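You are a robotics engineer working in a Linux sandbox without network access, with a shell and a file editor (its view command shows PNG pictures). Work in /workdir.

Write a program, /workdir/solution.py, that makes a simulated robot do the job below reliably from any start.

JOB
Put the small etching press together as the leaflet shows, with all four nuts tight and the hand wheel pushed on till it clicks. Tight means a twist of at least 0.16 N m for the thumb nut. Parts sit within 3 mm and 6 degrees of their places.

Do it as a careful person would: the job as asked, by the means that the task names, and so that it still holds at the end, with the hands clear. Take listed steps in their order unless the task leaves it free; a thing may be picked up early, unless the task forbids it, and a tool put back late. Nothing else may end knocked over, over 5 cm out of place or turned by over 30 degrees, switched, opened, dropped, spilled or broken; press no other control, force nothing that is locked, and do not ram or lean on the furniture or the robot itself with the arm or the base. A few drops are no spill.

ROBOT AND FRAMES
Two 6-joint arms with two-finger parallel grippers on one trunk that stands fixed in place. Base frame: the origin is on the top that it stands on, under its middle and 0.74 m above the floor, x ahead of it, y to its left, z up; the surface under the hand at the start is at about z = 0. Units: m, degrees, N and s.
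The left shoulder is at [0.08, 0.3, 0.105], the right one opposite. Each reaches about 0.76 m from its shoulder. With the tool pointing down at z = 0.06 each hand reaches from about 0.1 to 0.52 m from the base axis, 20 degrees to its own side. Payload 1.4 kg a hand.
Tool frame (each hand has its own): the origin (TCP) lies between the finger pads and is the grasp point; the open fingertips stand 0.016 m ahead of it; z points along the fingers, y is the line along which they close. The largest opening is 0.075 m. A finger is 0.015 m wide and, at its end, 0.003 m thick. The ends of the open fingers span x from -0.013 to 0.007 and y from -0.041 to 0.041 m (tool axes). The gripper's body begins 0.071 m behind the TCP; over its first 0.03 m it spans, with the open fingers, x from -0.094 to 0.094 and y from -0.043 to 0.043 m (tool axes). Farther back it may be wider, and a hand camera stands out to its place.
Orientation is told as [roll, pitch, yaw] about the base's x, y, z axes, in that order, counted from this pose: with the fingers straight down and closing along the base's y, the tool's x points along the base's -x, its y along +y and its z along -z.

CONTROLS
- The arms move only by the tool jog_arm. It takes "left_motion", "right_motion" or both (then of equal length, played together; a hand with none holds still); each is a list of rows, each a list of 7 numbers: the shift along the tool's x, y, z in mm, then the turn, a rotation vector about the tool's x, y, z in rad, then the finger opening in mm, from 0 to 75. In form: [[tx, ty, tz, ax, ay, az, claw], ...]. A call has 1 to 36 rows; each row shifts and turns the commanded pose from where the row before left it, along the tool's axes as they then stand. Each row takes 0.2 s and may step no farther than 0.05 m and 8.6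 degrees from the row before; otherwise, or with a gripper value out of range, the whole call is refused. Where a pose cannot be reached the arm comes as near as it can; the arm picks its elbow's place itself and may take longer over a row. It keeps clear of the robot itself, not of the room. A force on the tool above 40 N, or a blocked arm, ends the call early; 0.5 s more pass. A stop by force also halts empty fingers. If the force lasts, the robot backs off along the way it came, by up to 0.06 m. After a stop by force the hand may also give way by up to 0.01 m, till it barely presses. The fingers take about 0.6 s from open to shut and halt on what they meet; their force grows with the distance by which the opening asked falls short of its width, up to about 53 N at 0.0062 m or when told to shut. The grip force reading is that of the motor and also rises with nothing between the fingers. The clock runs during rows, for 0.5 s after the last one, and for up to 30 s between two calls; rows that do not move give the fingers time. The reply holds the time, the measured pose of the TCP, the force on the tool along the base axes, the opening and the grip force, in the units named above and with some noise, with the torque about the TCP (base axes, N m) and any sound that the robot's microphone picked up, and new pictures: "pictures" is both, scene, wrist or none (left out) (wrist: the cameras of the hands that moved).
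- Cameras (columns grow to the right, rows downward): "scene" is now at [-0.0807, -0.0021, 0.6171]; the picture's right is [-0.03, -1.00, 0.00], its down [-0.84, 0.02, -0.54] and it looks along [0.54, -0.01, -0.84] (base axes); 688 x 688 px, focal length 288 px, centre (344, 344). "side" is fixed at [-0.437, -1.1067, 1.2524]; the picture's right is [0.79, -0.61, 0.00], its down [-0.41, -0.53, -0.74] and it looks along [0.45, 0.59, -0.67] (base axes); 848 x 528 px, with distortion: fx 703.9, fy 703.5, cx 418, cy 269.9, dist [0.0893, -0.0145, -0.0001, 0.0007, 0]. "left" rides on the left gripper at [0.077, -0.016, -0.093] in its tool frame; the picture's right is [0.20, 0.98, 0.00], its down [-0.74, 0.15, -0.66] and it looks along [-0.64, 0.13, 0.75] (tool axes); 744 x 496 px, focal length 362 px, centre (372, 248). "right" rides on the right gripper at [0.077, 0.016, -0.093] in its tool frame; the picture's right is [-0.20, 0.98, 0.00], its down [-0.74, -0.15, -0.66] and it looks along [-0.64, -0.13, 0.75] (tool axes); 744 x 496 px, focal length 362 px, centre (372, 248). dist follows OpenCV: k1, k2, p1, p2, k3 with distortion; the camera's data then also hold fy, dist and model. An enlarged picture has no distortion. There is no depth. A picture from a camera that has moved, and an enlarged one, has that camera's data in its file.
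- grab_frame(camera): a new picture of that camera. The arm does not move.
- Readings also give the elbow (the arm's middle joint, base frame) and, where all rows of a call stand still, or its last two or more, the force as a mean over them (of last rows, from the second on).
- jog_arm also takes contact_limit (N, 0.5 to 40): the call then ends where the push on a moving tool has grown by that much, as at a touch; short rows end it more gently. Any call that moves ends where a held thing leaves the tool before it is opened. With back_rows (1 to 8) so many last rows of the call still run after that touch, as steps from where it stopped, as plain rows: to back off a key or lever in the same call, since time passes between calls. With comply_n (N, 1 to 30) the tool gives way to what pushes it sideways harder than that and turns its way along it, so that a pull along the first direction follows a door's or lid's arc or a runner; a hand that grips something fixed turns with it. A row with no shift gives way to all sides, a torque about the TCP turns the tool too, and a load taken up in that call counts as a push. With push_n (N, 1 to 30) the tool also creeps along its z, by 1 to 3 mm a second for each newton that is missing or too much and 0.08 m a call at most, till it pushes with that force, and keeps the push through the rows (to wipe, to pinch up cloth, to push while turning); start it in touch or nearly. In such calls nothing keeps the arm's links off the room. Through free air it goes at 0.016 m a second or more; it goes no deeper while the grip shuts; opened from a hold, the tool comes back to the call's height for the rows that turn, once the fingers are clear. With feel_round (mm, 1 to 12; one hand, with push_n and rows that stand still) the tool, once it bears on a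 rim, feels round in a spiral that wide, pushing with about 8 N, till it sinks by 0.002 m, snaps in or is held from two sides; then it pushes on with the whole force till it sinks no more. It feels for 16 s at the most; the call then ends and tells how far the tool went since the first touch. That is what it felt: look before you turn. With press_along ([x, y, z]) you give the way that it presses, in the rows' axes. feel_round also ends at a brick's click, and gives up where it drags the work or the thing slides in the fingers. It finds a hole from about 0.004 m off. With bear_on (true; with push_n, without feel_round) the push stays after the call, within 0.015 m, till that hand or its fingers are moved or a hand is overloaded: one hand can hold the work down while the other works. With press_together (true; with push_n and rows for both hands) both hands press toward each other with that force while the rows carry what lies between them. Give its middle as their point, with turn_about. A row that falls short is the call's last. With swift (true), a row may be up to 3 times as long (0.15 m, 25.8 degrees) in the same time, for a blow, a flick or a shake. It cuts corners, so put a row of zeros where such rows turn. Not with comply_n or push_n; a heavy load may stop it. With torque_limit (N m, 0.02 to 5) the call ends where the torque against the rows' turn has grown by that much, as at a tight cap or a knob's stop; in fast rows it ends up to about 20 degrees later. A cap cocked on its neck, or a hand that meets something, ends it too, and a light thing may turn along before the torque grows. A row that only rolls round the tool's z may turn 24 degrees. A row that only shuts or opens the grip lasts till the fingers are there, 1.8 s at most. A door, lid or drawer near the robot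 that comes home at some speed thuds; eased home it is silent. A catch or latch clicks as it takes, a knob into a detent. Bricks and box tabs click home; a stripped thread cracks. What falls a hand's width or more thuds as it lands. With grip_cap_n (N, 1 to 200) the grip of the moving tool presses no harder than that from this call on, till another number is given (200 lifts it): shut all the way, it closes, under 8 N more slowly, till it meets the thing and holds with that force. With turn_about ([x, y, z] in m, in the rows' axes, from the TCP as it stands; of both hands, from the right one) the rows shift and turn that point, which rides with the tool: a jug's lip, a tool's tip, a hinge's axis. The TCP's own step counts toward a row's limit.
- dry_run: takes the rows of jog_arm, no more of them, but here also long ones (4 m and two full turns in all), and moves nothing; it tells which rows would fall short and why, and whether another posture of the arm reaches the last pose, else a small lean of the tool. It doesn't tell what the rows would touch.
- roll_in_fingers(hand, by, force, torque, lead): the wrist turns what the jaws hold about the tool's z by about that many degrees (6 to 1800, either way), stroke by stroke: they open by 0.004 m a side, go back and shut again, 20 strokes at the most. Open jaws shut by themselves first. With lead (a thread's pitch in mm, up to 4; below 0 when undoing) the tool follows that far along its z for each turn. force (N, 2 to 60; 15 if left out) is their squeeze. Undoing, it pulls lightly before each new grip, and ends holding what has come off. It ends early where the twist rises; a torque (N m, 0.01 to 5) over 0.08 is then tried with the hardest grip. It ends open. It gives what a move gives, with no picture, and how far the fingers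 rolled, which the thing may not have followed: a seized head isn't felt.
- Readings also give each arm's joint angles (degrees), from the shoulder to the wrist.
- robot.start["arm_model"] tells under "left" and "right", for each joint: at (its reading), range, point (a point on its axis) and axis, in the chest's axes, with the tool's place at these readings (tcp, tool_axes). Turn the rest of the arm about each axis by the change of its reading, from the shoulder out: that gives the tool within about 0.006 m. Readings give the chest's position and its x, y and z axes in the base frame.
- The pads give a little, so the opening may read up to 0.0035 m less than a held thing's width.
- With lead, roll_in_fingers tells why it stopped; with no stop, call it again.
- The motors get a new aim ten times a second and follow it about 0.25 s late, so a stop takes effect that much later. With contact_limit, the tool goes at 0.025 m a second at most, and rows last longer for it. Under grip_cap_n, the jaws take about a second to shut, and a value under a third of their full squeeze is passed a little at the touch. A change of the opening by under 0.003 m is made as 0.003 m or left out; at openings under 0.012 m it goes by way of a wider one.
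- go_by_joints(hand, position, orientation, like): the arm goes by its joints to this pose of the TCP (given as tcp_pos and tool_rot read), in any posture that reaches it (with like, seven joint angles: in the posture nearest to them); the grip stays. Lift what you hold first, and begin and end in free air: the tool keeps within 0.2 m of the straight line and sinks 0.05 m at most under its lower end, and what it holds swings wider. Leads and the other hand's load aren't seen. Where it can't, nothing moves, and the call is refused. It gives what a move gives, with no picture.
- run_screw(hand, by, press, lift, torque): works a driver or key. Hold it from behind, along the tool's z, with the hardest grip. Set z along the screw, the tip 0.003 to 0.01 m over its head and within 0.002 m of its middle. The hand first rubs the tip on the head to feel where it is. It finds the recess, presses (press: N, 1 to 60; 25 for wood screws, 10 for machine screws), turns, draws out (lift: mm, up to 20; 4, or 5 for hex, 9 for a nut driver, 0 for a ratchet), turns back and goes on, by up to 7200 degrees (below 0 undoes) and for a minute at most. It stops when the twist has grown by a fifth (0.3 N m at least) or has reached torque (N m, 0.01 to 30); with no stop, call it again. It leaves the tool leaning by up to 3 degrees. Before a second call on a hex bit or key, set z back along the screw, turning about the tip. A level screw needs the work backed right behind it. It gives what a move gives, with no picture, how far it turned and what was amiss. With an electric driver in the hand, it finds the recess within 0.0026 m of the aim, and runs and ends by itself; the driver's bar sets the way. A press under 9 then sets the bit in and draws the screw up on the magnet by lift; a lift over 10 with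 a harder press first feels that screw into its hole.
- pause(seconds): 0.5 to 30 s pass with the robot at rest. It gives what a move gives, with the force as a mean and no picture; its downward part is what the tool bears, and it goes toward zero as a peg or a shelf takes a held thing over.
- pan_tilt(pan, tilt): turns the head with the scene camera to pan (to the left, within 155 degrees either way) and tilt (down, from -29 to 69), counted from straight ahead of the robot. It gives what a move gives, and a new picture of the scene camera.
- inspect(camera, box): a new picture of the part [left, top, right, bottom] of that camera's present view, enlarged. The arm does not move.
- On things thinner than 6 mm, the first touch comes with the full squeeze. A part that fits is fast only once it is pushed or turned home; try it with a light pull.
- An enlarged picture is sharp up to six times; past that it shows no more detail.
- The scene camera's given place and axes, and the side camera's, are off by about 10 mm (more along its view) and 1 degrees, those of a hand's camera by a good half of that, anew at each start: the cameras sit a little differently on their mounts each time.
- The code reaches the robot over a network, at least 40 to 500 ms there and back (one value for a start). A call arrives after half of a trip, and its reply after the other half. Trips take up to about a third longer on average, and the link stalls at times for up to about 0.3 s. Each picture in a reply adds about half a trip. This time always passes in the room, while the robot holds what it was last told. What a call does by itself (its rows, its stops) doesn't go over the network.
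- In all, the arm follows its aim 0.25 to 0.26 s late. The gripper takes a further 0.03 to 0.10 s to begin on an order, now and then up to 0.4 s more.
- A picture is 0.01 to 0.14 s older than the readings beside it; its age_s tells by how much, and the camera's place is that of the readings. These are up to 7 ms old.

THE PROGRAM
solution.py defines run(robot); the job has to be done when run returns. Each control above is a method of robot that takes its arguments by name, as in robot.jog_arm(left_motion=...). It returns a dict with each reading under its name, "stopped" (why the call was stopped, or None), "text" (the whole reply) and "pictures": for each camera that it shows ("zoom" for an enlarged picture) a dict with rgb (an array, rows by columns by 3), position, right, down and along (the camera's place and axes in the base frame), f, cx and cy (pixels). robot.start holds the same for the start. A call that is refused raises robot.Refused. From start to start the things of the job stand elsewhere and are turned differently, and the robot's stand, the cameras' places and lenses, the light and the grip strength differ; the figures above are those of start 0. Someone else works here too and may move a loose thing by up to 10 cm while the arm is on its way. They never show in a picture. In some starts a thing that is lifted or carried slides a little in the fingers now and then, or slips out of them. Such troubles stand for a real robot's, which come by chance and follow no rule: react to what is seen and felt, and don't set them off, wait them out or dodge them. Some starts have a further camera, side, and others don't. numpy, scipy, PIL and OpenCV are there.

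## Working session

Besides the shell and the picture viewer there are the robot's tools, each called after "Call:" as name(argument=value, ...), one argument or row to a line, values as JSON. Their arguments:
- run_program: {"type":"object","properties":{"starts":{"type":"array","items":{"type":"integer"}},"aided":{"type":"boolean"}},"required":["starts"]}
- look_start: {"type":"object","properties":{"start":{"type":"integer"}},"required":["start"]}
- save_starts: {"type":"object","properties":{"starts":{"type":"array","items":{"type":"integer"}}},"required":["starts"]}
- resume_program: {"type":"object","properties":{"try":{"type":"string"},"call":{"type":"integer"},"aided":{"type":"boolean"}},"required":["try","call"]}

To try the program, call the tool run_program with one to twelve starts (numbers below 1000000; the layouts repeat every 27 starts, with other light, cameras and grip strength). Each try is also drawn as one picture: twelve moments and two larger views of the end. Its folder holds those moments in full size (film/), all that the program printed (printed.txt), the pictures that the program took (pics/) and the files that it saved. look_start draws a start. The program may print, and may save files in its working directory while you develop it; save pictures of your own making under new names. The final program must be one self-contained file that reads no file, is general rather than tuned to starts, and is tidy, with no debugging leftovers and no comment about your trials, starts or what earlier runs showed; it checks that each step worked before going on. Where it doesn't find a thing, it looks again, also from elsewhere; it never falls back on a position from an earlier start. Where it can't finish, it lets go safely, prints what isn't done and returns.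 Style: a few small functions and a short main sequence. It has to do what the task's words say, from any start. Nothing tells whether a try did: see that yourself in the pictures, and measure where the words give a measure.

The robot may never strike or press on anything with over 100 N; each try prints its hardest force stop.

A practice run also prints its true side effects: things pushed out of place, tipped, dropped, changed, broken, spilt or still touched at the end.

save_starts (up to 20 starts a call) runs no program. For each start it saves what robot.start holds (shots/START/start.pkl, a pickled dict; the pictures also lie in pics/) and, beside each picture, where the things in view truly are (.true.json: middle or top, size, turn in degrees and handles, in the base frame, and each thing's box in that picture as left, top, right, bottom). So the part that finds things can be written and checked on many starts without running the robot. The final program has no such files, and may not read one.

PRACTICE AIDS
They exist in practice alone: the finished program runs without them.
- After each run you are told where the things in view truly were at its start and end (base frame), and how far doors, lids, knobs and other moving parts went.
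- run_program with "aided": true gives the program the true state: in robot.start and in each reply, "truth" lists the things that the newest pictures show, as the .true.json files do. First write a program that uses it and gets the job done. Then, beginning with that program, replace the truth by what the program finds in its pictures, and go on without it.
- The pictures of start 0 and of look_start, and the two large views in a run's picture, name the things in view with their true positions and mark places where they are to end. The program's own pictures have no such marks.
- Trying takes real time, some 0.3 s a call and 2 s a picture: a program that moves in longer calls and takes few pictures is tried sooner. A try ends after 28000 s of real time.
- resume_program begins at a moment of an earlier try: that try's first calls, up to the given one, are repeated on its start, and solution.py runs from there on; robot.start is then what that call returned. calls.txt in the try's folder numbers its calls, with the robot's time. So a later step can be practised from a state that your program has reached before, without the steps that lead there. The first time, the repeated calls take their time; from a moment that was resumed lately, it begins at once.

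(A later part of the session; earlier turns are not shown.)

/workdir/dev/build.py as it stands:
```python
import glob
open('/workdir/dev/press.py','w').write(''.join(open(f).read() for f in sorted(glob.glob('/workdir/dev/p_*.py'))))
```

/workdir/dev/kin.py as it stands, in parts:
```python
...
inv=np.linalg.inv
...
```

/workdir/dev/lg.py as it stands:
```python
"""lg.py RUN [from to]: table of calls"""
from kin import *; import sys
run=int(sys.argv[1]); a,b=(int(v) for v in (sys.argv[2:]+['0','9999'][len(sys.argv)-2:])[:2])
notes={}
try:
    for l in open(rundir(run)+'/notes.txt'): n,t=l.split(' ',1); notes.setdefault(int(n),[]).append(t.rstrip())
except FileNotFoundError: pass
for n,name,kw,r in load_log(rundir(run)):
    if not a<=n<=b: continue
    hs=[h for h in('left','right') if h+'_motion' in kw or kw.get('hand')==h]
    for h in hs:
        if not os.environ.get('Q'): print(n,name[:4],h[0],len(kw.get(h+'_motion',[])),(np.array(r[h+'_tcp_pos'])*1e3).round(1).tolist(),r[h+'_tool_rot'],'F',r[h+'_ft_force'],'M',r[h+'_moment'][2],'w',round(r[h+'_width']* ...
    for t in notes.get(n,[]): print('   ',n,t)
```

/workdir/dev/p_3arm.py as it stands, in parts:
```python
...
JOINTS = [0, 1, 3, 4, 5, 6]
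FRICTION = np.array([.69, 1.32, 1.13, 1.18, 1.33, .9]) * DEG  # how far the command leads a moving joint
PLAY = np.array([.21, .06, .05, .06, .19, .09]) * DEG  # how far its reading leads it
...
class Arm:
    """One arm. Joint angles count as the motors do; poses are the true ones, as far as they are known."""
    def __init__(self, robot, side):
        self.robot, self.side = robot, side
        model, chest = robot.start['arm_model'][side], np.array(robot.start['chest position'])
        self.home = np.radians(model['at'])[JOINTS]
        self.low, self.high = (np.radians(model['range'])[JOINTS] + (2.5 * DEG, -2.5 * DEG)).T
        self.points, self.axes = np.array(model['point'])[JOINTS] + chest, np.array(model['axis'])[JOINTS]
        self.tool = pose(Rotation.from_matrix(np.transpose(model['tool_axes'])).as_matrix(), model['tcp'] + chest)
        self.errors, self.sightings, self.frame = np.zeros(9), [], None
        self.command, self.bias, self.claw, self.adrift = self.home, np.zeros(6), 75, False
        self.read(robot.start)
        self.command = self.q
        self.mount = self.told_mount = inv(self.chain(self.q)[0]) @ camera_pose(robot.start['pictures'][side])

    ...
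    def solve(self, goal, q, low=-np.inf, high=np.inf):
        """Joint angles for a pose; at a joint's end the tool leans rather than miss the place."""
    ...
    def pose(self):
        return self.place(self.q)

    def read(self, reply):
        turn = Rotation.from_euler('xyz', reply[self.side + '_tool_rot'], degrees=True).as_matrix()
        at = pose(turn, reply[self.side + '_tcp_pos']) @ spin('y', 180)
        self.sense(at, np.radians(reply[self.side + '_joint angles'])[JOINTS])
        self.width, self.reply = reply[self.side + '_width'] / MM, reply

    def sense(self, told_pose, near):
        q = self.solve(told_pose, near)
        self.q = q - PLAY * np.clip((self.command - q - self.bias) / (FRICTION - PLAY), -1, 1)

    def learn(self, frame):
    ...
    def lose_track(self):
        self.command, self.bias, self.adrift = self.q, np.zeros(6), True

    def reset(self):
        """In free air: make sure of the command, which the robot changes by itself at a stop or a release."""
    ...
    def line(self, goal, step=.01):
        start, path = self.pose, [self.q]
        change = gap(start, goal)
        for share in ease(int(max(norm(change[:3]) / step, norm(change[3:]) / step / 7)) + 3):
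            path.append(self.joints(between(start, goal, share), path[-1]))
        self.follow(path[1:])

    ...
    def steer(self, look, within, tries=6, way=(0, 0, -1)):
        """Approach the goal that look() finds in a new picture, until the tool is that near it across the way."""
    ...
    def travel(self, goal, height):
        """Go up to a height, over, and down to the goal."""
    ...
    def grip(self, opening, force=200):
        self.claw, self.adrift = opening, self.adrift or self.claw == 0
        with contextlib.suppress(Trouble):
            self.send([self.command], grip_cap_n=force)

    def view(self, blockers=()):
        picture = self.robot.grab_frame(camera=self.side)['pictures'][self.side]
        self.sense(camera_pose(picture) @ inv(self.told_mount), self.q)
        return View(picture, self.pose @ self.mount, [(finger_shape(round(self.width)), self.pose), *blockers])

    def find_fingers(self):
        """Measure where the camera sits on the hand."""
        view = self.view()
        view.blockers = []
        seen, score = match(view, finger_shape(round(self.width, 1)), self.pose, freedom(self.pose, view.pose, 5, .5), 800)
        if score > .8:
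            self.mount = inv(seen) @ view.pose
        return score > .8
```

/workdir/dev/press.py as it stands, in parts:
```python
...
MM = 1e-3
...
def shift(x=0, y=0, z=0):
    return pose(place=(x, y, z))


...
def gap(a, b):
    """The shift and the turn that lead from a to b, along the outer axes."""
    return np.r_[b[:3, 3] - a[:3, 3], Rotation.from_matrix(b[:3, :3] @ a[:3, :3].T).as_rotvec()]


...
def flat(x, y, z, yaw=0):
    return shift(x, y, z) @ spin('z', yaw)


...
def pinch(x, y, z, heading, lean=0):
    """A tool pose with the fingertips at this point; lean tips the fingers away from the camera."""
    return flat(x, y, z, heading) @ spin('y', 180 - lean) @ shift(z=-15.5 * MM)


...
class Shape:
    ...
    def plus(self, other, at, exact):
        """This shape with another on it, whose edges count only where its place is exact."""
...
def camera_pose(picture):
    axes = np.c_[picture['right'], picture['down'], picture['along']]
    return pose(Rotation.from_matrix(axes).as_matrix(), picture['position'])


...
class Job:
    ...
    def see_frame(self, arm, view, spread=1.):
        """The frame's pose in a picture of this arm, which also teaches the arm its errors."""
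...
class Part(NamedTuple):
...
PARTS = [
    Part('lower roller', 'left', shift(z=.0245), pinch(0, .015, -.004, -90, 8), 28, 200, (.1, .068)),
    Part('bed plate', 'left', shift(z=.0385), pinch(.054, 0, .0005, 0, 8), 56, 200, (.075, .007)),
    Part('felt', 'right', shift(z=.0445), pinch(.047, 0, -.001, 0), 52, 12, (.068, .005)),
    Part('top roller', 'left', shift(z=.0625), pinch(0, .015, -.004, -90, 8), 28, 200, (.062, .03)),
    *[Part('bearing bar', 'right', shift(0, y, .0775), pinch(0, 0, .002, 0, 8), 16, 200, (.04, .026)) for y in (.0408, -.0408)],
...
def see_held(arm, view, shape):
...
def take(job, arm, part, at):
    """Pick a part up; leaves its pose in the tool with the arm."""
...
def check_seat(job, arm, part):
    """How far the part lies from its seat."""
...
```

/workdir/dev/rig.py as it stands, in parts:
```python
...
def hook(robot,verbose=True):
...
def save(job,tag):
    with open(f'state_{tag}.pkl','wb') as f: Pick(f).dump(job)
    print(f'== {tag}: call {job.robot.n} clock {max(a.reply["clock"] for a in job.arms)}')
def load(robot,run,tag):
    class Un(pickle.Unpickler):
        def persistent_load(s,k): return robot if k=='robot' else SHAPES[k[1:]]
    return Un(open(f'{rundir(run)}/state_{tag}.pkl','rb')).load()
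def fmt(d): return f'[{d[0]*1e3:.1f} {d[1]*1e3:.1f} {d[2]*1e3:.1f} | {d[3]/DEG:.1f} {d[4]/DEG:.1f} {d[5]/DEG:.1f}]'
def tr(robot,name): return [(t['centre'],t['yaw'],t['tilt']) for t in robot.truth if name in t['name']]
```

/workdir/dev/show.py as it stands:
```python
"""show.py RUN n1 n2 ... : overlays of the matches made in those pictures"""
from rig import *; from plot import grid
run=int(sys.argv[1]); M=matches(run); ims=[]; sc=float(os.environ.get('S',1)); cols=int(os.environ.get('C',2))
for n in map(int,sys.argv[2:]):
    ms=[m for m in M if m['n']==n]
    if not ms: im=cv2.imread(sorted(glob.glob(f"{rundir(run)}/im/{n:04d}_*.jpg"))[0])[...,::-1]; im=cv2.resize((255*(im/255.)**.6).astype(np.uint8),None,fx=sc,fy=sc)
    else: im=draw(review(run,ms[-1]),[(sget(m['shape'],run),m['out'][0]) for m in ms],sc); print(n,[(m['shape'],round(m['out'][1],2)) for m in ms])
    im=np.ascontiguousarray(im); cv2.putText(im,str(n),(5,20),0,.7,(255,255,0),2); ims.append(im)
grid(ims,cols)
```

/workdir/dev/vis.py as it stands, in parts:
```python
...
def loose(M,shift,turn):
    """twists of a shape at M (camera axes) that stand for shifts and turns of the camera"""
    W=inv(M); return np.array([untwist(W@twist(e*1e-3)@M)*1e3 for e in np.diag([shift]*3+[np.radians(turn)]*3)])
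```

View /tmp/m.png

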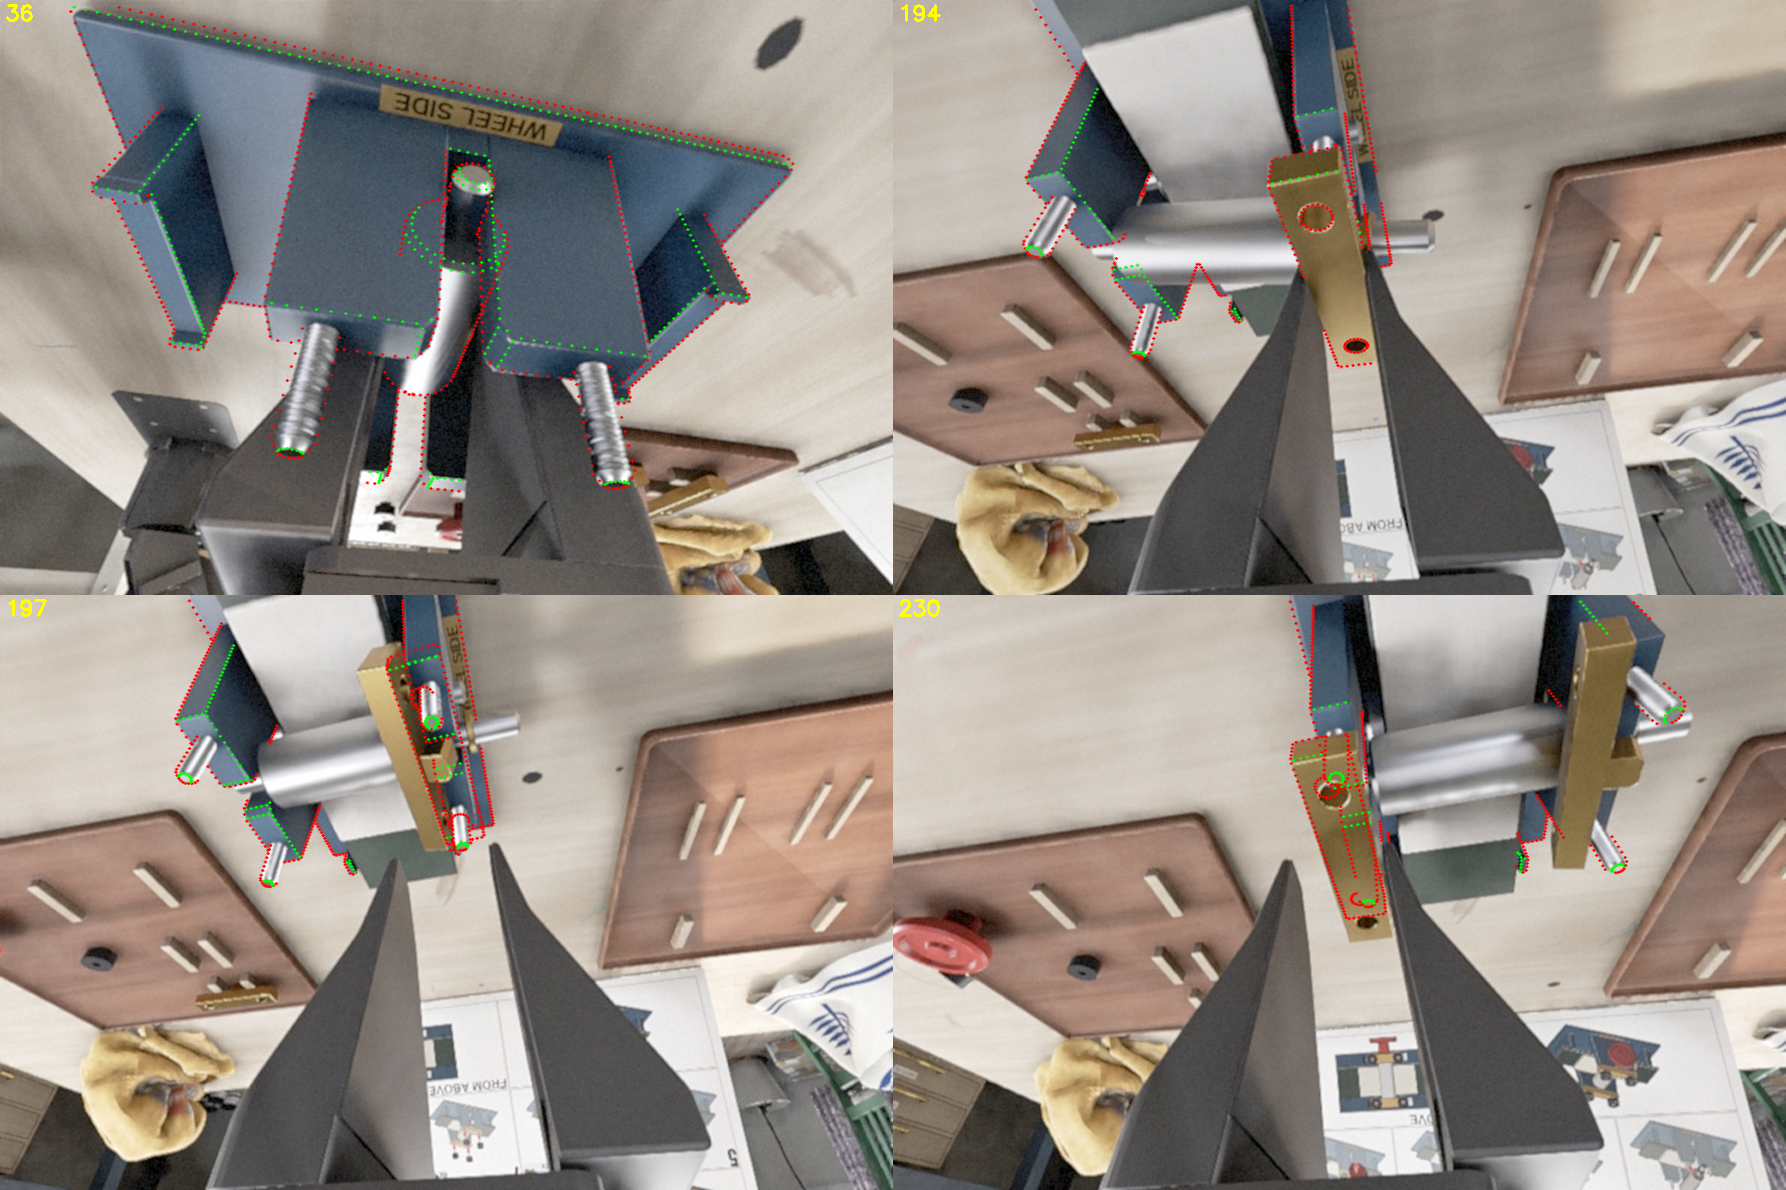

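```bash
cd /workdir/dev; python3 - <<'E'
s=open('p_3arm.py').read()
s=s.replace("""        self.sense(camera_pose(picture) @ inv(self.told_mount), self.q)
""","")
s=s.replace("self.mount = self.told_mount = inv(","self.mount = inv(")
s=s.replace("""        self.sense(at, np.radians(reply[self.side + '_joint angles'])[JOINTS])
        self.width, self.reply = reply[self.side + '_width'] / MM, reply

    def sense(self, told_pose, near):
        q = self.solve(told_pose, near)
        self.q = q - PLAY * np.clip((self.command - q - self.bias) / (FRICTION - PLAY), -1, 1)
""","""        q = self.solve(at, np.radians(reply[self.side + '_joint angles'])[JOINTS])
        self.q = q - PLAY * np.clip((self.command - q - self.bias) / (FRICTION - PLAY), -1, 1)
        self.width, self.reply = reply[self.side + '_width'] / MM, reply
""")
open('p_3arm.py','w').write(s)
E
python3 build.py
cat > ../solution.py <<'E'
import sys; sys.path.insert(0,'/workdir/dev')
from rig import *
def txt(r): return [l for l in r['text'].split('\n') if not l.startswith(('clock','left_','right_','chest','head','left joints','right joints'))]
def run(robot):
    robot=hook(robot); job=load(robot,10,'p3'); arm=job.right
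    for k in (4,5):
        part=PARTS[k]
        take(job, arm, part, job.loose[part.name].pop(0))
        def over(height): return (job.frame if arm.frame is None else arm.frame) @ shift(z=height) @ part.seat @ inv(arm.held)
        def look(height):
            view = arm.view(); see_held(arm, view, part.shape); job.see_frame(arm, view); return over(height)
        arm.travel(over(.04), over(.04)[2, 3])
        arm.steer(lambda: look(.04), 3 * MM, 2)
        arm.line(over(.034))
        arm.steer(lambda: look(.0255), .8 * MM)
        save(job,f'over{k}'); print('miss',fmt(gap(over(0),arm.pose)),tr(robot,part.name),tr(robot,'press frame'))
        down=(inv(arm.pose)[:3,:3]@(0,0,-1)).tolist()
        r=robot.jog_arm(right_motion=[[0,0,0,0,0,0,0]]*10,push_n=12,feel_round=3,press_along=down); arm.read(r); print(txt(r),r['clock'],r['right_ft_force'])
        look(0); print('after',fmt(gap(over(0),arm.pose)),tr(robot,part.name),tr(robot,'press frame'))
        arm.lose_track(); arm.grip(25); arm.line(shift(z=.04)@arm.pose)
        at,score=check_seat(job,arm,part); print(fmt(gap(part.seat,at)),score,tr(robot,part.name)); job.built = job.built.plus(part.shape, at, False)
        save(job,f'p{k}')
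E
```

```text
(no output)
```

Call:
resume_program(
  try="010_start3",
  call=284,
  aided=true,
)

```text
start 3: the program ran to its end; ended at 459 s after 59 calls; force stops 0; side effects: none; picture: runs/015_start3/film.png
truly, at the start (base frame, m): press frame middle [0.38, 0.016, 0.05], turned -17.0 degrees; lower roller middle [0.324, 0.181, 0.019], turned -91.0 degrees; bed plate middle [0.445, 0.249, 0.016], turned -91.0 degrees; felt pad middle [0.295, -0.24, 0.015], turned -90.0 degrees; top roller middle [0.316, 0.256, 0.019], turned -91.0 degrees; bearing bar middle [0.375, -0.22, 0.016], turned -90.0 degrees; bearing bar middle [0.44, -0.22, 0.016], turned -90.0 degrees; thumb nut middle [0.239, -0.479, 0.007], turned 70.0 degrees; thumb nut middle [0.359, -0.416, 0.009], turned -20.0 degrees; thumb nut middle [0.226, -0.4, 0.007], turned -119.0 degrees; thumb nut middle [0.362, -0.301, 0.012], turned -78.0 degrees; hand wheel middle [0.3, -0.36, 0.02], turned -90.0 degrees; roller tray middle [0.37, 0.25, 0.007], turned -91.0 degrees; fittings tray middle [0.365, -0.28, 0.008], turned -90.0 degrees; yellow t-shirt middle [0.603, -0.421, 0.032], its own corners (two of the hem, then the upper outer ends) [[0.524, -0.425, 0.001], [0.596, -0.417, 0.001], [0.652, -0.519, 0.001], [0.548, -0.344, 0.001]], the middle of its top edge [0.687, -0.443, 0.005], 21% lying open; fern print tea towel middle [0.614, 0.422, 0.029], its own corners [[0.506, 0.454, 0.001], [0.582, 0.358, 0.001], [0.649, 0.361, 0.001], [0.599, 0.512, 0.001]], 22% lying open
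truly, at the end (base frame, m): press frame middle [0.194, -0.021, 0.05], turned -178.0 degrees; lower roller middle [0.194, -0.021, 0.025], turned -178.0 degrees; bed plate middle [0.193, -0.02, 0.042], turned -178.0 degrees; felt pad middle [0.191, -0.024, 0.047], turned -178.0 degrees; top roller middle [0.195, -0.011, 0.062], turned -178.0 degrees; bearing bar middle [0.193, 0.02, 0.078], turned -178.0 degrees; bearing bar middle [0.196, -0.062, 0.078], turned -177.0 degrees; thumb nut middle [0.239, -0.479, 0.007], turned 70.0 degrees; thumb nut middle [0.359, -0.416, 0.009], turned -20.0 degrees; thumb nut middle [0.226, -0.4, 0.007], turned -119.0 degrees; thumb nut middle [0.362, -0.301, 0.012], turned -78.0 degrees; hand wheel middle [0.3, -0.36, 0.02], turned -90.0 degrees; roller tray middle [0.37, 0.25, 0.007], turned -91.0 degrees; fittings tray middle [0.365, -0.28, 0.008], turned -90.0 degrees; fern print tea towel middle [0.614, 0.422, 0.029], its own corners [[0.506, 0.454, 0.001], [0.582, 0.358, 0.001], [0.649, 0.361, 0.001], [0.599, 0.512, 0.001]], 22% lying open; press leaflet middle [0.62, 0.02, 0.133], turned -90.0 degrees
== over4: call 24 clock 371.4
miss [0.5 0.3 25.2 | 0.2 -0.2 0.2] [([0.192, 0.02, 0.104], -178.0, 1), ([0.44, -0.22, 0.016], -90.0, 0)] [([0.194, -0.021, 0.05], -178.0, 0)]
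['the right tool went since the first touch: [0.0, 0.0002, -0.0004]'] 390.8 [2.7, 3.4, 14.4]
after [1.2 -0.6 -0.9 | 0.4 -0.6 0.3] [([0.193, 0.019, 0.078], -178.0, 0), ([0.44, -0.22, 0.016], -90.0, 0)] [([0.194, -0.021, 0.05], -178.0, 0)]
[0.9 -0.6 -0.5 | 0.1 -0.1 0.0] 0.7841726618705036 [([0.193, 0.02, 0.078], -178.0, 0), ([0.44, -0.22, 0.016], -90.0, 0)]
== p4: call 29 clock 394.4
== over5: call 54 clock 435.6
miss [0.5 -0.1 25.2 | 0.1 0.0 0.0] [([0.193, 0.02, 0.078], -178.0, 0), ([0.195, -0.062, 0.104], -178.0, 0)] [([0.194, -0.021, 0.05], -178.0, 0)]
['the right tool went since the first touch: [0.0, 0.0004, -0.0001]'] 455.1 [3.3, 2.4, 13.4]
after [0.7 -0.3 -0.6 | 0.3 -0.1 0.3] [([0.193, 0.02, 0.078], -178.0, 0), ([0.196, -0.062, 0.078], -177.0, 0)] [([0.194, -0.021, 0.05], -178.0, 0)]
[0.4 -0.2 -0.6 | 0.1 0.1 0.2] 0.9188311688311689 [([0.193, 0.02, 0.078], -178.0, 0), ([0.196, -0.062, 0.078], -177.0, 0)]
== p5: call 59 clock 458.7
```

```bash
cd /workdir; head -3 runs/015_start3/calls.txt | cut -c1-200; tail -3 runs/015_start3/calls.txt | cut -c1-200; cd dev; Q=1 python3 lg.py 15 10 29 | grep -v match; cat > ../solution.py <<'E'
import sys; sys.path.insert(0,'/workdir/dev')
from rig import *
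def txt(r): return [l for l in r['text'].split('\n') if not l.startswith(('clock','left_','right_','chest','head','left joints','right joints'))]
def run(robot):
    robot=hook(robot); job=load(robot,15,'over4'); arm=job.right; part=PARTS[4]
    def over(height,d=np.eye(4)): return arm.frame @ shift(z=height) @ part.seat @ d @ inv(arm.held)
    def look(height,d=np.eye(4)):
        view = arm.view(); see_held(arm, view, part.shape); job.see_frame(arm, view); return over(height,d)
    def rel(): return fmt(gap(part.seat,inv(arm.frame)@arm.pose@arm.held))
    for off in ((1.2,0,0),(0,-1.2,0),(-1.5,1.5,0),(0,0,2),(2.5,-1,1),(-1,-1,-1.5)):
        d=flat(off[0]*MM,off[1]*MM,0,off[2])
        arm.steer(lambda: look(.0255,d), .6 * MM,3)
        print(off,'at',rel())
        down=(inv(arm.pose)[:3,:3]@(0,0,-1)).tolist(); t=arm.reply['clock']
        r=robot.jog_arm(right_motion=[[0,0,0,0,0,0,0]]*4,push_n=10,feel_round=3,press_along=down); arm.read(r); print('  ',txt(r),round(r['clock']-t),r['right_ft_force'])
        look(0); print('   after',rel(),tr(robot,part.name)[0],tr(robot,'press frame'))
        arm.lose_track(); arm.line(over(.04),.004); arm.reset(); look(0); print('   up',rel(),fmt(gap(inv(part.grip),arm.held)))
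        arm.line(over(.034))
E
```

```text
1 1.1 s jog_arm
2 3.7 s jog_arm
3 3.8 s grab_frame
341 456.8 s jog_arm
342 458.7 s jog_arm
343 458.8 s grab_frame
    10    follow miss [-0.0 -0.4 -1.7 | 0.1 0.5 -0.3] dq [-0.19  0.52 -0.29  0.26 -0.22  0.07] bias [ 0.2 -0.4 -0.3  0.   0.2  0.2]
    11 STEER [0.7 0.1 1.1 | 0.3 -0.7 0.2]
    12    follow miss [0.6 1.0 2.0 | -0.1 -0.0 -0.0] dq [ 0.18  0.02 -0.5   0.44  0.1   0.19] bias [ 0.2 -0.4  0.  -0.2  0.2  0.2]
    14    follow miss [-0.1 -0.0 -3.0 | -0.1 0.3 0.0] dq [ 0.03  0.4   0.19 -0.27  0.05 -0.01] bias [ 0.2 -0.6 -0.1 -0.1  0.2  0.2]
    15 HELD [0.3 -0.2 2.2 | 0.1 -0.2 -0.3]
    16    follow miss [2.5 0.6 0.6 | 0.2 -0.3 0.1] dq [-0.06  0.24 -0.44 -0.14 -0.05 -0.13] bias [ 0.2 -0.8  0.2  0.   0.2  0.2]
    17    follow miss [-1.5 -3.6 0.2 | -0.7 -0.1 0.2] dq [ 0.15 -0.35  0.4   0.51  0.35 -0.03] bias [ 0.1 -0.6 -0.   0.  -0.1  0.2]
    19    follow miss [-2.1 -1.0 1.6 | 0.1 -0.2 -0.1] dq [ 0.29 -0.55  0.35  0.07  0.14  0.43] bias [-0.  -0.2 -0.2 -0.  -0.1 -0.1]
    20 STEER [1.7 1.6 -1.5 | -0.1 -0.1 0.3]
    21    follow miss [-1.1 -0.8 1.2 | 0.0 -0.1 0.1] dq [ 0.16 -0.33  0.17  0.08  0.09  0.05] bias [-0.  -0.2 -0.3 -0.1 -0.1 -0.1]
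    23    follow miss [0.7 0.4 0.3 | 0.4 0.1 0.1] dq [-0.19 -0.16  0.16 -0.33 -0.26 -0.22] bias [ 0.1 -0.2 -0.4  0.1  0.   0.1]
    24 STEER [-0.5 -0.4 0.3 | -0.2 0.2 -0.2]
    28    follow miss [-0.5 1.2 -15.2 | 0.2 -0.1 0.1] dq [ 0.14 -0.19  3.69 -3.72 -0.    0.06] bias [ 0.   0.  -2.2  2.2  0.   0. ]
```

Call:
resume_program(
  try="015_start3",
  call=308,
  aided=true,
)

```text
start 3: the program ran to its end; ended at 572 s after 78 calls; force stops 0; side effects: ep bar0 is still touched; picture: runs/016_start3/film.png
truly, at the start (base frame, m): press frame middle [0.38, 0.016, 0.05], turned -17.0 degrees; lower roller middle [0.324, 0.181, 0.019], turned -91.0 degrees; bed plate middle [0.445, 0.249, 0.016], turned -91.0 degrees; felt pad middle [0.295, -0.24, 0.015], turned -90.0 degrees; top roller middle [0.316, 0.256, 0.019], turned -91.0 degrees; bearing bar middle [0.375, -0.22, 0.016], turned -90.0 degrees; bearing bar middle [0.44, -0.22, 0.016], turned -90.0 degrees; thumb nut middle [0.239, -0.479, 0.007], turned 70.0 degrees; thumb nut middle [0.359, -0.416, 0.009], turned -20.0 degrees; thumb nut middle [0.226, -0.4, 0.007], turned -119.0 degrees; thumb nut middle [0.362, -0.301, 0.012], turned -78.0 degrees; hand wheel middle [0.3, -0.36, 0.02], turned -90.0 degrees; roller tray middle [0.37, 0.25, 0.007], turned -91.0 degrees; fittings tray middle [0.365, -0.28, 0.008], turned -90.0 degrees; yellow t-shirt middle [0.603, -0.421, 0.032], its own corners (two of the hem, then the upper outer ends) [[0.524, -0.425, 0.001], [0.596, -0.417, 0.001], [0.652, -0.519, 0.001], [0.548, -0.344, 0.001]], the middle of its top edge [0.687, -0.443, 0.005], 21% lying open; fern print tea towel middle [0.614, 0.422, 0.029], its own corners [[0.506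, 0.454, 0.001], [0.582, 0.358, 0.001], [0.649, 0.361, 0.001], [0.599, 0.512, 0.001]], 22% lying open
truly, at the end (base frame, m): press frame middle [0.195, -0.021, 0.05], turned -178.0 degrees; lower roller middle [0.194, -0.021, 0.025], turned -178.0 degrees; bed plate middle [0.193, -0.02, 0.042], turned -178.0 degrees; felt pad middle [0.19, -0.024, 0.047], turned -178.0 degrees; top roller middle [0.194, -0.011, 0.062], turned -178.0 degrees; bearing bar middle [0.19, 0.018, 0.119], turned -178.0 degrees; bearing bar middle [0.44, -0.22, 0.016], turned -90.0 degrees; thumb nut middle [0.239, -0.479, 0.007], turned 70.0 degrees; thumb nut middle [0.359, -0.416, 0.009], turned -20.0 degrees; thumb nut middle [0.226, -0.4, 0.007], turned -119.0 degrees; thumb nut middle [0.362, -0.301, 0.012], turned -78.0 degrees; hand wheel middle [0.3, -0.36, 0.02], turned -90.0 degrees; roller tray middle [0.37, 0.25, 0.007], turned -91.0 degrees; fittings tray middle [0.365, -0.28, 0.008], turned -90.0 degrees; fern print tea towel middle [0.614, 0.422, 0.029], its own corners [[0.506, 0.454, 0.001], [0.582, 0.358, 0.001], [0.649, 0.361, 0.001], [0.599, 0.512, 0.001]], 22% lying open; press leaflet middle [0.62, 0.02, 0.133], turned -90.0 degrees
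(1.2, 0, 0) at [0.8 -0.9 25.2 | 0.1 0.0 -0.1]
   ['the right tool went since the first touch: [0.0001, 0.0001, -0.0004]'] 20 [-0.2, -3.9, 7.1]
   after [1.5 -0.5 -1.0 | 0.2 -0.6 0.7] ([0.193, 0.019, 0.078], -177.0, 0) [([0.195, -0.021, 0.05], -178.0, 0)]
   up [0.9 1.8 26.7 | -1.7 0.4 -1.3] [0.4 -0.2 1.4 | -0.6 -0.4 0.0]
(0, -1.2, 0) at [-1.1 0.2 26.7 | -0.1 -0.2 -0.0]
   ['the right tool went since the first touch: [0.0001, 0.0003, -0.0004]'] 18 [-0.6, 4.0, 15.3]
   after [-1.2 -0.5 21.4 | -0.0 -0.5 0.4] ([0.19, 0.019, 0.1], -177.0, 1) [([0.195, -0.021, 0.05], -178.0, 0)]
   up [1.5 0.7 29.4 | -1.0 0.5 -0.1] [0.6 -0.1 1.0 | -0.9 -0.3 0.2]
(-1.5, 1.5, 0) at [-1.0 1.1 25.8 | 0.3 0.1 0.0]
   ['the right tool went since the first touch: [-0.0001, 0.0002, -0.0005]'] 18 [0.6, 3.7, 15.7]
   after [-1.1 1.9 20.8 | 0.5 -0.7 0.5] ([0.19, 0.022, 0.1], -177.0, 0) [([0.195, -0.021, 0.05], -178.0, 0)]
   up [1.8 1.5 29.5 | -1.2 0.6 -0.1] [0.3 -0.3 1.6 | -0.7 -0.6 0.3]
(0, 0, 2) at [-0.3 -0.4 26.4 | -0.0 -0.2 2.1]
   ['the right tool went since the first touch: [0.0, 0.0004, -0.0003]'] 18 [0.4, 3.5, 15.9]
   after [-0.9 -0.5 20.9 | 0.1 -0.7 2.5] ([0.19, 0.019, 0.1], -175.0, 1) [([0.195, -0.021, 0.05], -178.0, 0)]
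   up [2.3 1.8 31.6 | -0.8 0.3 -0.3] [0.3 -0.2 1.5 | -1.0 -0.6 0.2]
(2.5, -1, 1) at [1.9 -2.2 26.4 | 0.0 -0.0 1.0]
   ['the right tool went since the first touch: [0.0008, 0.0007, -0.0052]', 'stopped in row 4 (right hand): it sank and bears again, or is held from two sides; the commanded pose is now the measured one'] 16 [-0.6, 0.4, 2.1]
   after [1.9 -1.4 17.7 | 0.2 7.9 1.6] ([0.193, 0.019, 0.097], -176.0, 8) [([0.195, -0.021, 0.05], -178.0, 0)]
   up [-0.6 -2.3 35.7 | -0.8 0.2 -0.2] [1.6 -0.0 -0.8 | -1.3 8.0 0.2]
(-1, -1, -1.5) at [-1.0 -0.5 26.4 | 0.2 0.0 -1.6]
   ['the right tool went since the first touch: [0.0002, 0.0, -0.0003]'] 18 [-0.6, -6.6, 5.6]
   after [-1.0 -0.4 22.0 | 1.4 -0.5 -1.5] ([0.19, 0.019, 0.1], -179.0, 0) [([0.195, -0.021, 0.05], -178.0, 0)]
   up [-0.1 -0.9 24.5 | -2.5 0.7 0.6] [1.6 0.0 -0.9 | -1.3 8.5 0.2]
```

```bash
cd /workdir
cat > solution.py <<'E'
import sys; sys.path.insert(0,'/workdir/dev')
from rig import *
def txt(r): return [l for l in r['text'].split('\n') if not l.startswith(('clock','left_','right_','chest','head','left joints','right joints'))]
def run(robot):
    robot=hook(robot); job=load(robot,15,'p5'); arm=job.right
    part=Part('thumb nut','right',shift(-.026,-.0408,.0875),pinch(0,0,.0045,0),22.6,200,(.03,.016))
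    print([a[:3,3] for a in job.loose['thumb nut']])
    at=min(job.loose['thumb nut'],key=lambda a:norm(a[:2,3]-(.362,-.301)))
    take(job,arm,part,flat(*at[:3,3],0)); print('width',arm.width)
    def over(height,d=np.eye(4)): return arm.frame @ shift(z=height) @ part.seat @ d @ inv(arm.held)
    def look(height,d=np.eye(4)):
        view = arm.view(); see_held(arm, view, part.shape); job.see_frame(arm, view); return over(height,d)
    def rel(): return fmt(gap(part.seat,inv(arm.frame)@arm.pose@arm.held))
    arm.travel(over(.028), over(.028)[2, 3])
    arm.steer(lambda: look(.028), 3 * MM, 2)
    arm.line(over(.023))
    arm.steer(lambda: look(.016), .6 * MM)
    print('over',rel(),fmt(gap(inv(part.grip),arm.held))); save(job,'over')
    arm.line(shift(z=(over(.008) - arm.pose)[2, 3]) @ arm.pose, .002); look(0)
    print('down',rel(),arm.reply['right_ft_force'],tr(robot,'nut')); save(job,'down')
    for k in range(3):
        t=arm.reply['clock']
        r=robot.roll_in_fingers(hand='right',by=720,lead=1,torque=.25); arm.read(r); print(txt(r),round(r['clock']-t),r['right_ft_force'],r['right_moment'],arm.width,r['right_tcp_pos'],r['right_tool_rot'])
        arm.view(); print(tr(robot,'nut'),tr(robot,'press frame'))
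E
```

```text
(no output)
```

Call:
resume_program(
  try="015_start3",
  call=343,
  aided=true,
)

```text
start 3: the program ran to its end; ended at 607 s after 41 calls; force stops 0; side effects: ep bar1 is still touched; picture: runs/017_start3/film.png
truly, at the start (base frame, m): press frame middle [0.38, 0.016, 0.05], turned -17.0 degrees; lower roller middle [0.324, 0.181, 0.019], turned -91.0 degrees; bed plate middle [0.445, 0.249, 0.016], turned -91.0 degrees; felt pad middle [0.295, -0.24, 0.015], turned -90.0 degrees; top roller middle [0.316, 0.256, 0.019], turned -91.0 degrees; bearing bar middle [0.375, -0.22, 0.016], turned -90.0 degrees; bearing bar middle [0.44, -0.22, 0.016], turned -90.0 degrees; thumb nut middle [0.239, -0.479, 0.007], turned 70.0 degrees; thumb nut middle [0.359, -0.416, 0.009], turned -20.0 degrees; thumb nut middle [0.226, -0.4, 0.007], turned -119.0 degrees; thumb nut middle [0.362, -0.301, 0.012], turned -78.0 degrees; hand wheel middle [0.3, -0.36, 0.02], turned -90.0 degrees; roller tray middle [0.37, 0.25, 0.007], turned -91.0 degrees; fittings tray middle [0.365, -0.28, 0.008], turned -90.0 degrees; yellow t-shirt middle [0.603, -0.421, 0.032], its own corners (two of the hem, then the upper outer ends) [[0.524, -0.425, 0.001], [0.596, -0.417, 0.001], [0.652, -0.519, 0.001], [0.548, -0.344, 0.001]], the middle of its top edge [0.687, -0.443, 0.005], 21% lying open; fern print tea towel middle [0.614, 0.422, 0.029], its own corners [[0.506, 0.454, 0.001], [0.582, 0.358, 0.001], [0.649, 0.361, 0.001], [0.599, 0.512, 0.001]], 22% lying open
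truly, at the end (base frame, m): press frame middle [0.194, -0.021, 0.05], turned -178.0 degrees; lower roller middle [0.194, -0.021, 0.025], turned -178.0 degrees; bed plate middle [0.193, -0.02, 0.042], turned -178.0 degrees; felt pad middle [0.191, -0.024, 0.047], turned -178.0 degrees; top roller middle [0.195, -0.011, 0.062], turned -178.0 degrees; bearing bar middle [0.193, 0.02, 0.078], turned -178.0 degrees; bearing bar middle [0.197, -0.061, 0.078], turned -178.0 degrees; thumb nut middle [0.239, -0.479, 0.007], turned 70.0 degrees; thumb nut middle [0.359, -0.416, 0.009], turned -20.0 degrees; thumb nut middle [0.226, -0.4, 0.007], turned -119.0 degrees; thumb nut middle [0.146, -0.04, 0.056], turned -160.0 degrees; hand wheel middle [0.3, -0.36, 0.02], turned -90.0 degrees; roller tray middle [0.37, 0.25, 0.007], turned -91.0 degrees; fittings tray middle [0.365, -0.28, 0.008], turned -90.0 degrees; fern print tea towel middle [0.614, 0.422, 0.029], its own corners [[0.506, 0.454, 0.001], [0.582, 0.358, 0.001], [0.649, 0.361, 0.001], [0.599, 0.512, 0.001]], 22% lying open; press leaflet middle [0.62, 0.02, 0.133], turned -90.0 degrees
[array([ 0.23514305, -0.47420923,  0.        ]), array([ 0.35931778, -0.41833965,  0.002     ]), array([ 0.21974473, -0.40205754,  0.        ]), array([ 0.36206514, -0.30320482,  0.005     ])]
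width 21.2
over [-1.7 -0.4 15.0 | -0.2 -0.0 0.2] [0.7 -0.1 0.4 | -0.0 0.7 -0.0]
== over: call 33 clock 510.0
down [-1.8 -0.6 12.0 | -0.2 0.1 -0.0] [2.3, 2.4, 8.4] [([0.239, -0.479, 0.007], 70.0, 0), ([0.359, -0.416, 0.009], -20.0, 32), ([0.226, -0.4, 0.007], -119.0, 0), ([0.168, -0.063, 0.107], -71.0, 1)]
== down: call 35 clock 512.3
['fingers rolled: 50.0', 'strokes: 2', 'stopped: the grip shut on nothing'] 26 [1.1, 2.9, 2.9] [-0.1, 0.01, 0.0] 5.199999999999999 [0.1735, -0.0625, 0.1143] [-1.8, -2.9, -34.1]
[([0.239, -0.479, 0.007], 70.0, 0), ([0.359, -0.416, 0.009], -20.0, 32), ([0.226, -0.4, 0.007], -119.0, 0), ([0.146, -0.04, 0.056], -160.0, 180)] [([0.194, -0.021, 0.05], -178.0, 0)]
['fingers rolled: 1.0', 'strokes: 1', 'stopped: the grip shut on nothing'] 66 [0.4, 0.1, 1.8] [-0.06, 0.06, 0.01] 0.2 [0.1768, -0.0708, 0.1039] [-0.1, -3.5, -60.6]
[([0.239, -0.479, 0.007], 70.0, 0), ([0.359, -0.416, 0.009], -20.0, 32), ([0.226, -0.4, 0.007], -119.0, 0), ([0.146, -0.04, 0.056], -160.0, 180)] [([0.194, -0.021, 0.05], -178.0, 0)]
['fingers rolled: 0.0', 'strokes: 0', 'stopped: the jaws are shut, and hold nothing'] 2 [-0.1, 0.2, 3.0] [-0.05, 0.03, -0.02] 0.2 [0.1768, -0.0708, 0.1038] [-0.1, -3.5, -60.6]
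[([0.239, -0.479, 0.007], 70.0, 0), ([0.359, -0.416, 0.009], -20.0, 32), ([0.226, -0.4, 0.007], -119.0, 0), ([0.146, -0.04, 0.056], -160.0, 180)] [([0.194, -0.021, 0.05], -178.0, 0)]
```

```bash
cd /workdir/dev; python3 lg.py 17 14 37 | cut -c1-200; S=1.2 python3 show.py 17 8 13 33 35
```

```text
    14 match thumb nut 1.00 moved [0.1 -0.0 0.0 | -0.1 0.3 -0.0]
    14 HELD [0.9 -0.0 0.1 | 0.1 0.3 0.0]
15 jog_ r 7 [363.7, -300.8, 134.9] [-1.8, -0.2, 1.1] F [-8.0, -2.0, -4.5] M 0.09 w 21.1 51   
    15    follow miss [0.3 0.4 -2.3 | -0.1 -0.0 0.1] dq [ 0.13  0.03  0.49 -0.53  0.12 -0.01] bias [ 0.  -0.2 -0.4  0.4 -0.1 -0.2]
16 jog_ r 18 [173.9, -62.9, 137.1] [-0.6, -1.3, 4.4] F [5.0, 4.3, 2.7] M 0.06 w 20.9 51   
    16    follow miss [-0.8 -0.1 1.5 | 0.5 0.4 0.1] dq [-0.23 -0.3   0.05  0.01 -0.63 -0.36] bias [ 0.2 -0.  -0.4  0.4 -0.1 -0. ]
    17 match thumb nut 0.95 moved [0.1 -0.1 -0.2 | -0.1 0.8 0.0]
    17 match shape2 0.82 moved [-0.4 0.3 0.2 | 0.2 0.0 -0.1]
18 jog_ r 9 [173.8, -63.1, 134.5] [-1.5, -2.0, 4.2] F [0.3, -1.8, 1.9] M 0.06 w 20.9 50   
    18    follow miss [-0.3 -0.2 -1.2 | -0.4 0.4 0.0] dq [-0.05  0.47 -0.15  0.29 -0.14 -0.06] bias [ 0.2 -0.3 -0.3  0.2  0.   0. ]
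    19 match thumb nut 0.98 moved [0.0 0.0 -0.0 | 0.1 -0.0 0.0]
    19 match shape2 0.85 moved [0.4 -0.1 0.3 | 0.0 0.0 0.0]
    19 STEER [0.7 0.1 1.5 | 0.4 -0.4 0.0]
20 jog_ r 3 [173.8, -63.0, 134.4] [-0.8, -2.7, 4.1] F [4.9, 5.7, 3.5] M 0.04 w 20.9 50   
    20    follow miss [-1.1 0.1 3.0 | 0.2 -0.3 -0.0] dq [ 0.27 -0.39 -0.31  0.38  0.11  0.28] bias [ 0.2 -0.3 -0.1 -0.   0.   0. ]
    21 match thumb nut 0.93 moved [0.0 -0.0 -0.0 | 0.0 -0.0 0.0]
    21 match shape2 0.85 moved [-0.7 0.3 -0.1 | -0.0 0.1 0.0]
22 jog_ r 10 [174.0, -61.8, 123.6] [-1.1, -2.3, 4.5] F [1.9, -1.1, 3.6] M 0.09 w 20.9 50   
    22    follow miss [-0.3 0.8 -0.4 | 0.1 0.0 0.3] dq [ 0.11  0.07  0.02 -0.18 -0.07 -0.17] bias [ 0.1 -0.3 -0.2  0.1  0.1  0.1]
    23 match thumb nut 0.97 moved [-0.1 0.0 0.1 | 0.0 -0.0 0.0]
    23 match shape2 0.84 moved [0.1 0.1 -0.1 | 0.1 -0.0 -0.0]
    23 STEER [0.4 -0.9 0.2 | -0.0 -0.0 -0.3]
24 jog_ r 9 [174.5, -61.7, 122.4] [-1.3, -2.3, 4.0] F [2.4, -1.5, 2.5] M 0.06 w 20.9 51   
    24    follow miss [0.1 1.0 -1.4 | -0.2 -0.0 -0.2] dq [ 0.14  0.32 -0.01 -0.14  0.11  0.38] bias [ 0.  -0.5 -0.1  0.2 -0.  -0.1]
    25 match thumb nut 0.96 moved [-0.1 0.0 0.1 | 0.0 -0.0 0.0]
    25 match shape2 0.86 moved [0.0 -0.1 -0.3 | -0.1 0.0 0.1]
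    25 STEER [0.1 -1.0 1.1 | 0.1 0.0 0.3]
26 jog_ r 10 [175.4, -62.5, 123.5] [-1.1, -2.2, 4.3] F [1.9, -1.0, 3.3] M 0.1 w 20.9 51   
    26    follow miss [1.0 0.1 0.1 | 0.1 0.1 0.0] dq [-0.22  0.07 -0.08 -0.07 -0.12 -0.22] bias [ 0.2 -0.6 -0.1  0.2  0.1  0. ]
    27 match thumb nut 0.98 moved [-0.0 0.0 0.0 | 0.0 0.0 0.0]
    27 match shape2 0.84 moved [-0.1 -0.1 0.1 | 0.0 0.0 -0.0]
    27 STEER [-1.0 -0.3 0.0 | -0.1 -0.1 -0.0]
28 jog_ r 9 [174.4, -63.2, 122.8] [-1.5, -2.2, 4.6] F [1.6, -1.3, 2.9] M 0.11 w 20.9 51   
    28    follow miss [-0.1 -0.4 -0.8 | -0.3 0.0 0.3] dq [ 0.09  0.18 -0.    0.07  0.14 -0.24] bias [ 0.1 -0.7 -0.1  0.2 -0.   0.2]
    29 match thumb nut 0.94 moved [0.1 -0.0 -0.2 | -0.0 -0.1 0.0]
    29 match shape2 0.85 moved [0.4 0.0 0.1 | -0.1 -0.1 -0.0]
    29 STEER [0.2 0.6 1.0 | 0.2 -0.0 -0.3]
30 jog_ r 10 [174.1, -61.9, 124.4] [-1.0, -2.3, 4.3] F [2.5, -0.7, 2.1] M 0.07 w 20.9 51   
    30    follow miss [-0.6 0.8 0.6 | 0.3 -0.0 0.1] dq [ 0.1  -0.16  0.02 -0.12 -0.14  0.04] bias [ 0.1 -0.6 -0.1  0.3  0.1  0.1]
    31 match thumb nut 0.97 moved [0.0 0.0 0.0 | 0.0 -0.2 -0.0]
    31 match shape2 0.86 moved [-0.1 0.5 0.0 | 0.1 0.0 -0.0]
    31 STEER [0.5 -0.5 -0.7 | -0.2 0.2 -0.1]
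32 jog_ r 10 [172.7, -63.3, 122.9] [-1.4, -2.0, 4.4] F [2.6, 0.3, 3.4] M 0.08 w 20.9 51   
    32    follow miss [-2.3 -0.8 -0.9 | -0.2 0.1 0.3] dq [ 0.33 -0.17  0.39  0.01  0.03  0.07] bias [-0.1 -0.5 -0.3  0.2  0.   0.1]
    33 match thumb nut 0.94 moved [0.1 -0.0 -0.1 | -0.1 -0.1 0.0]
    33 match shape2 0.82 moved [-0.6 -0.6 -0.0 | -0.1 0.0 0.0]
    33 STEER [1.7 0.4 1.0 | 0.2 0.0 -0.2]
34 jog_ r 6 [172.7, -63.1, 120.1] [-1.4, -2.1, 4.2] F [2.3, 2.4, 8.4] M 0.01 w 20.9 51   
    34    follow miss [0.3 0.2 4.1 | -0.1 -0.2 -0.3] dq [ 0.05 -0.05 -0.92  0.92  0.18  0.31] bias [-0.1 -0.5  0.2 -0.3  0.   0.1]
    35 match thumb nut 0.94 moved [-0.1 0.1 0.1 | 0.0 0.2 -0.0]
    35 match shape2 0.80 moved [0.5 0.5 0.3 | 0.1 -0.1 0.0]
36 roll r 0 [173.5, -62.5, 114.3] [-1.8, -2.9, -34.1] F [1.1, 2.9, 2.9] M 0.0 w 5.2 16  the grip shut on nothing ['fingers rolled: 50.0', 'strokes: 2', 'stopped: the grip shut on nothing']
8 [('thumb nut', np.float64(0.97))]Traceback (most recent call last):
  File "/workdir/dev/show.py", line 6, in <module>
    if not ms: im=cv2.imread(sorted(glob.glob(f"{rundir(run)}/im/{n:04d}_*.jpg"))[0])[...,::-1]; im=cv2.resize((255*(im/255.)**.6).astype(np.uint8),None,fx=sc,fy=sc)
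                             ~~~~~~~~~~~~~~~~~~~~~~~~~~~~~~~~~~~~~~~~~~~~~~~~~~~~^^^
IndexError: list index out of range
```

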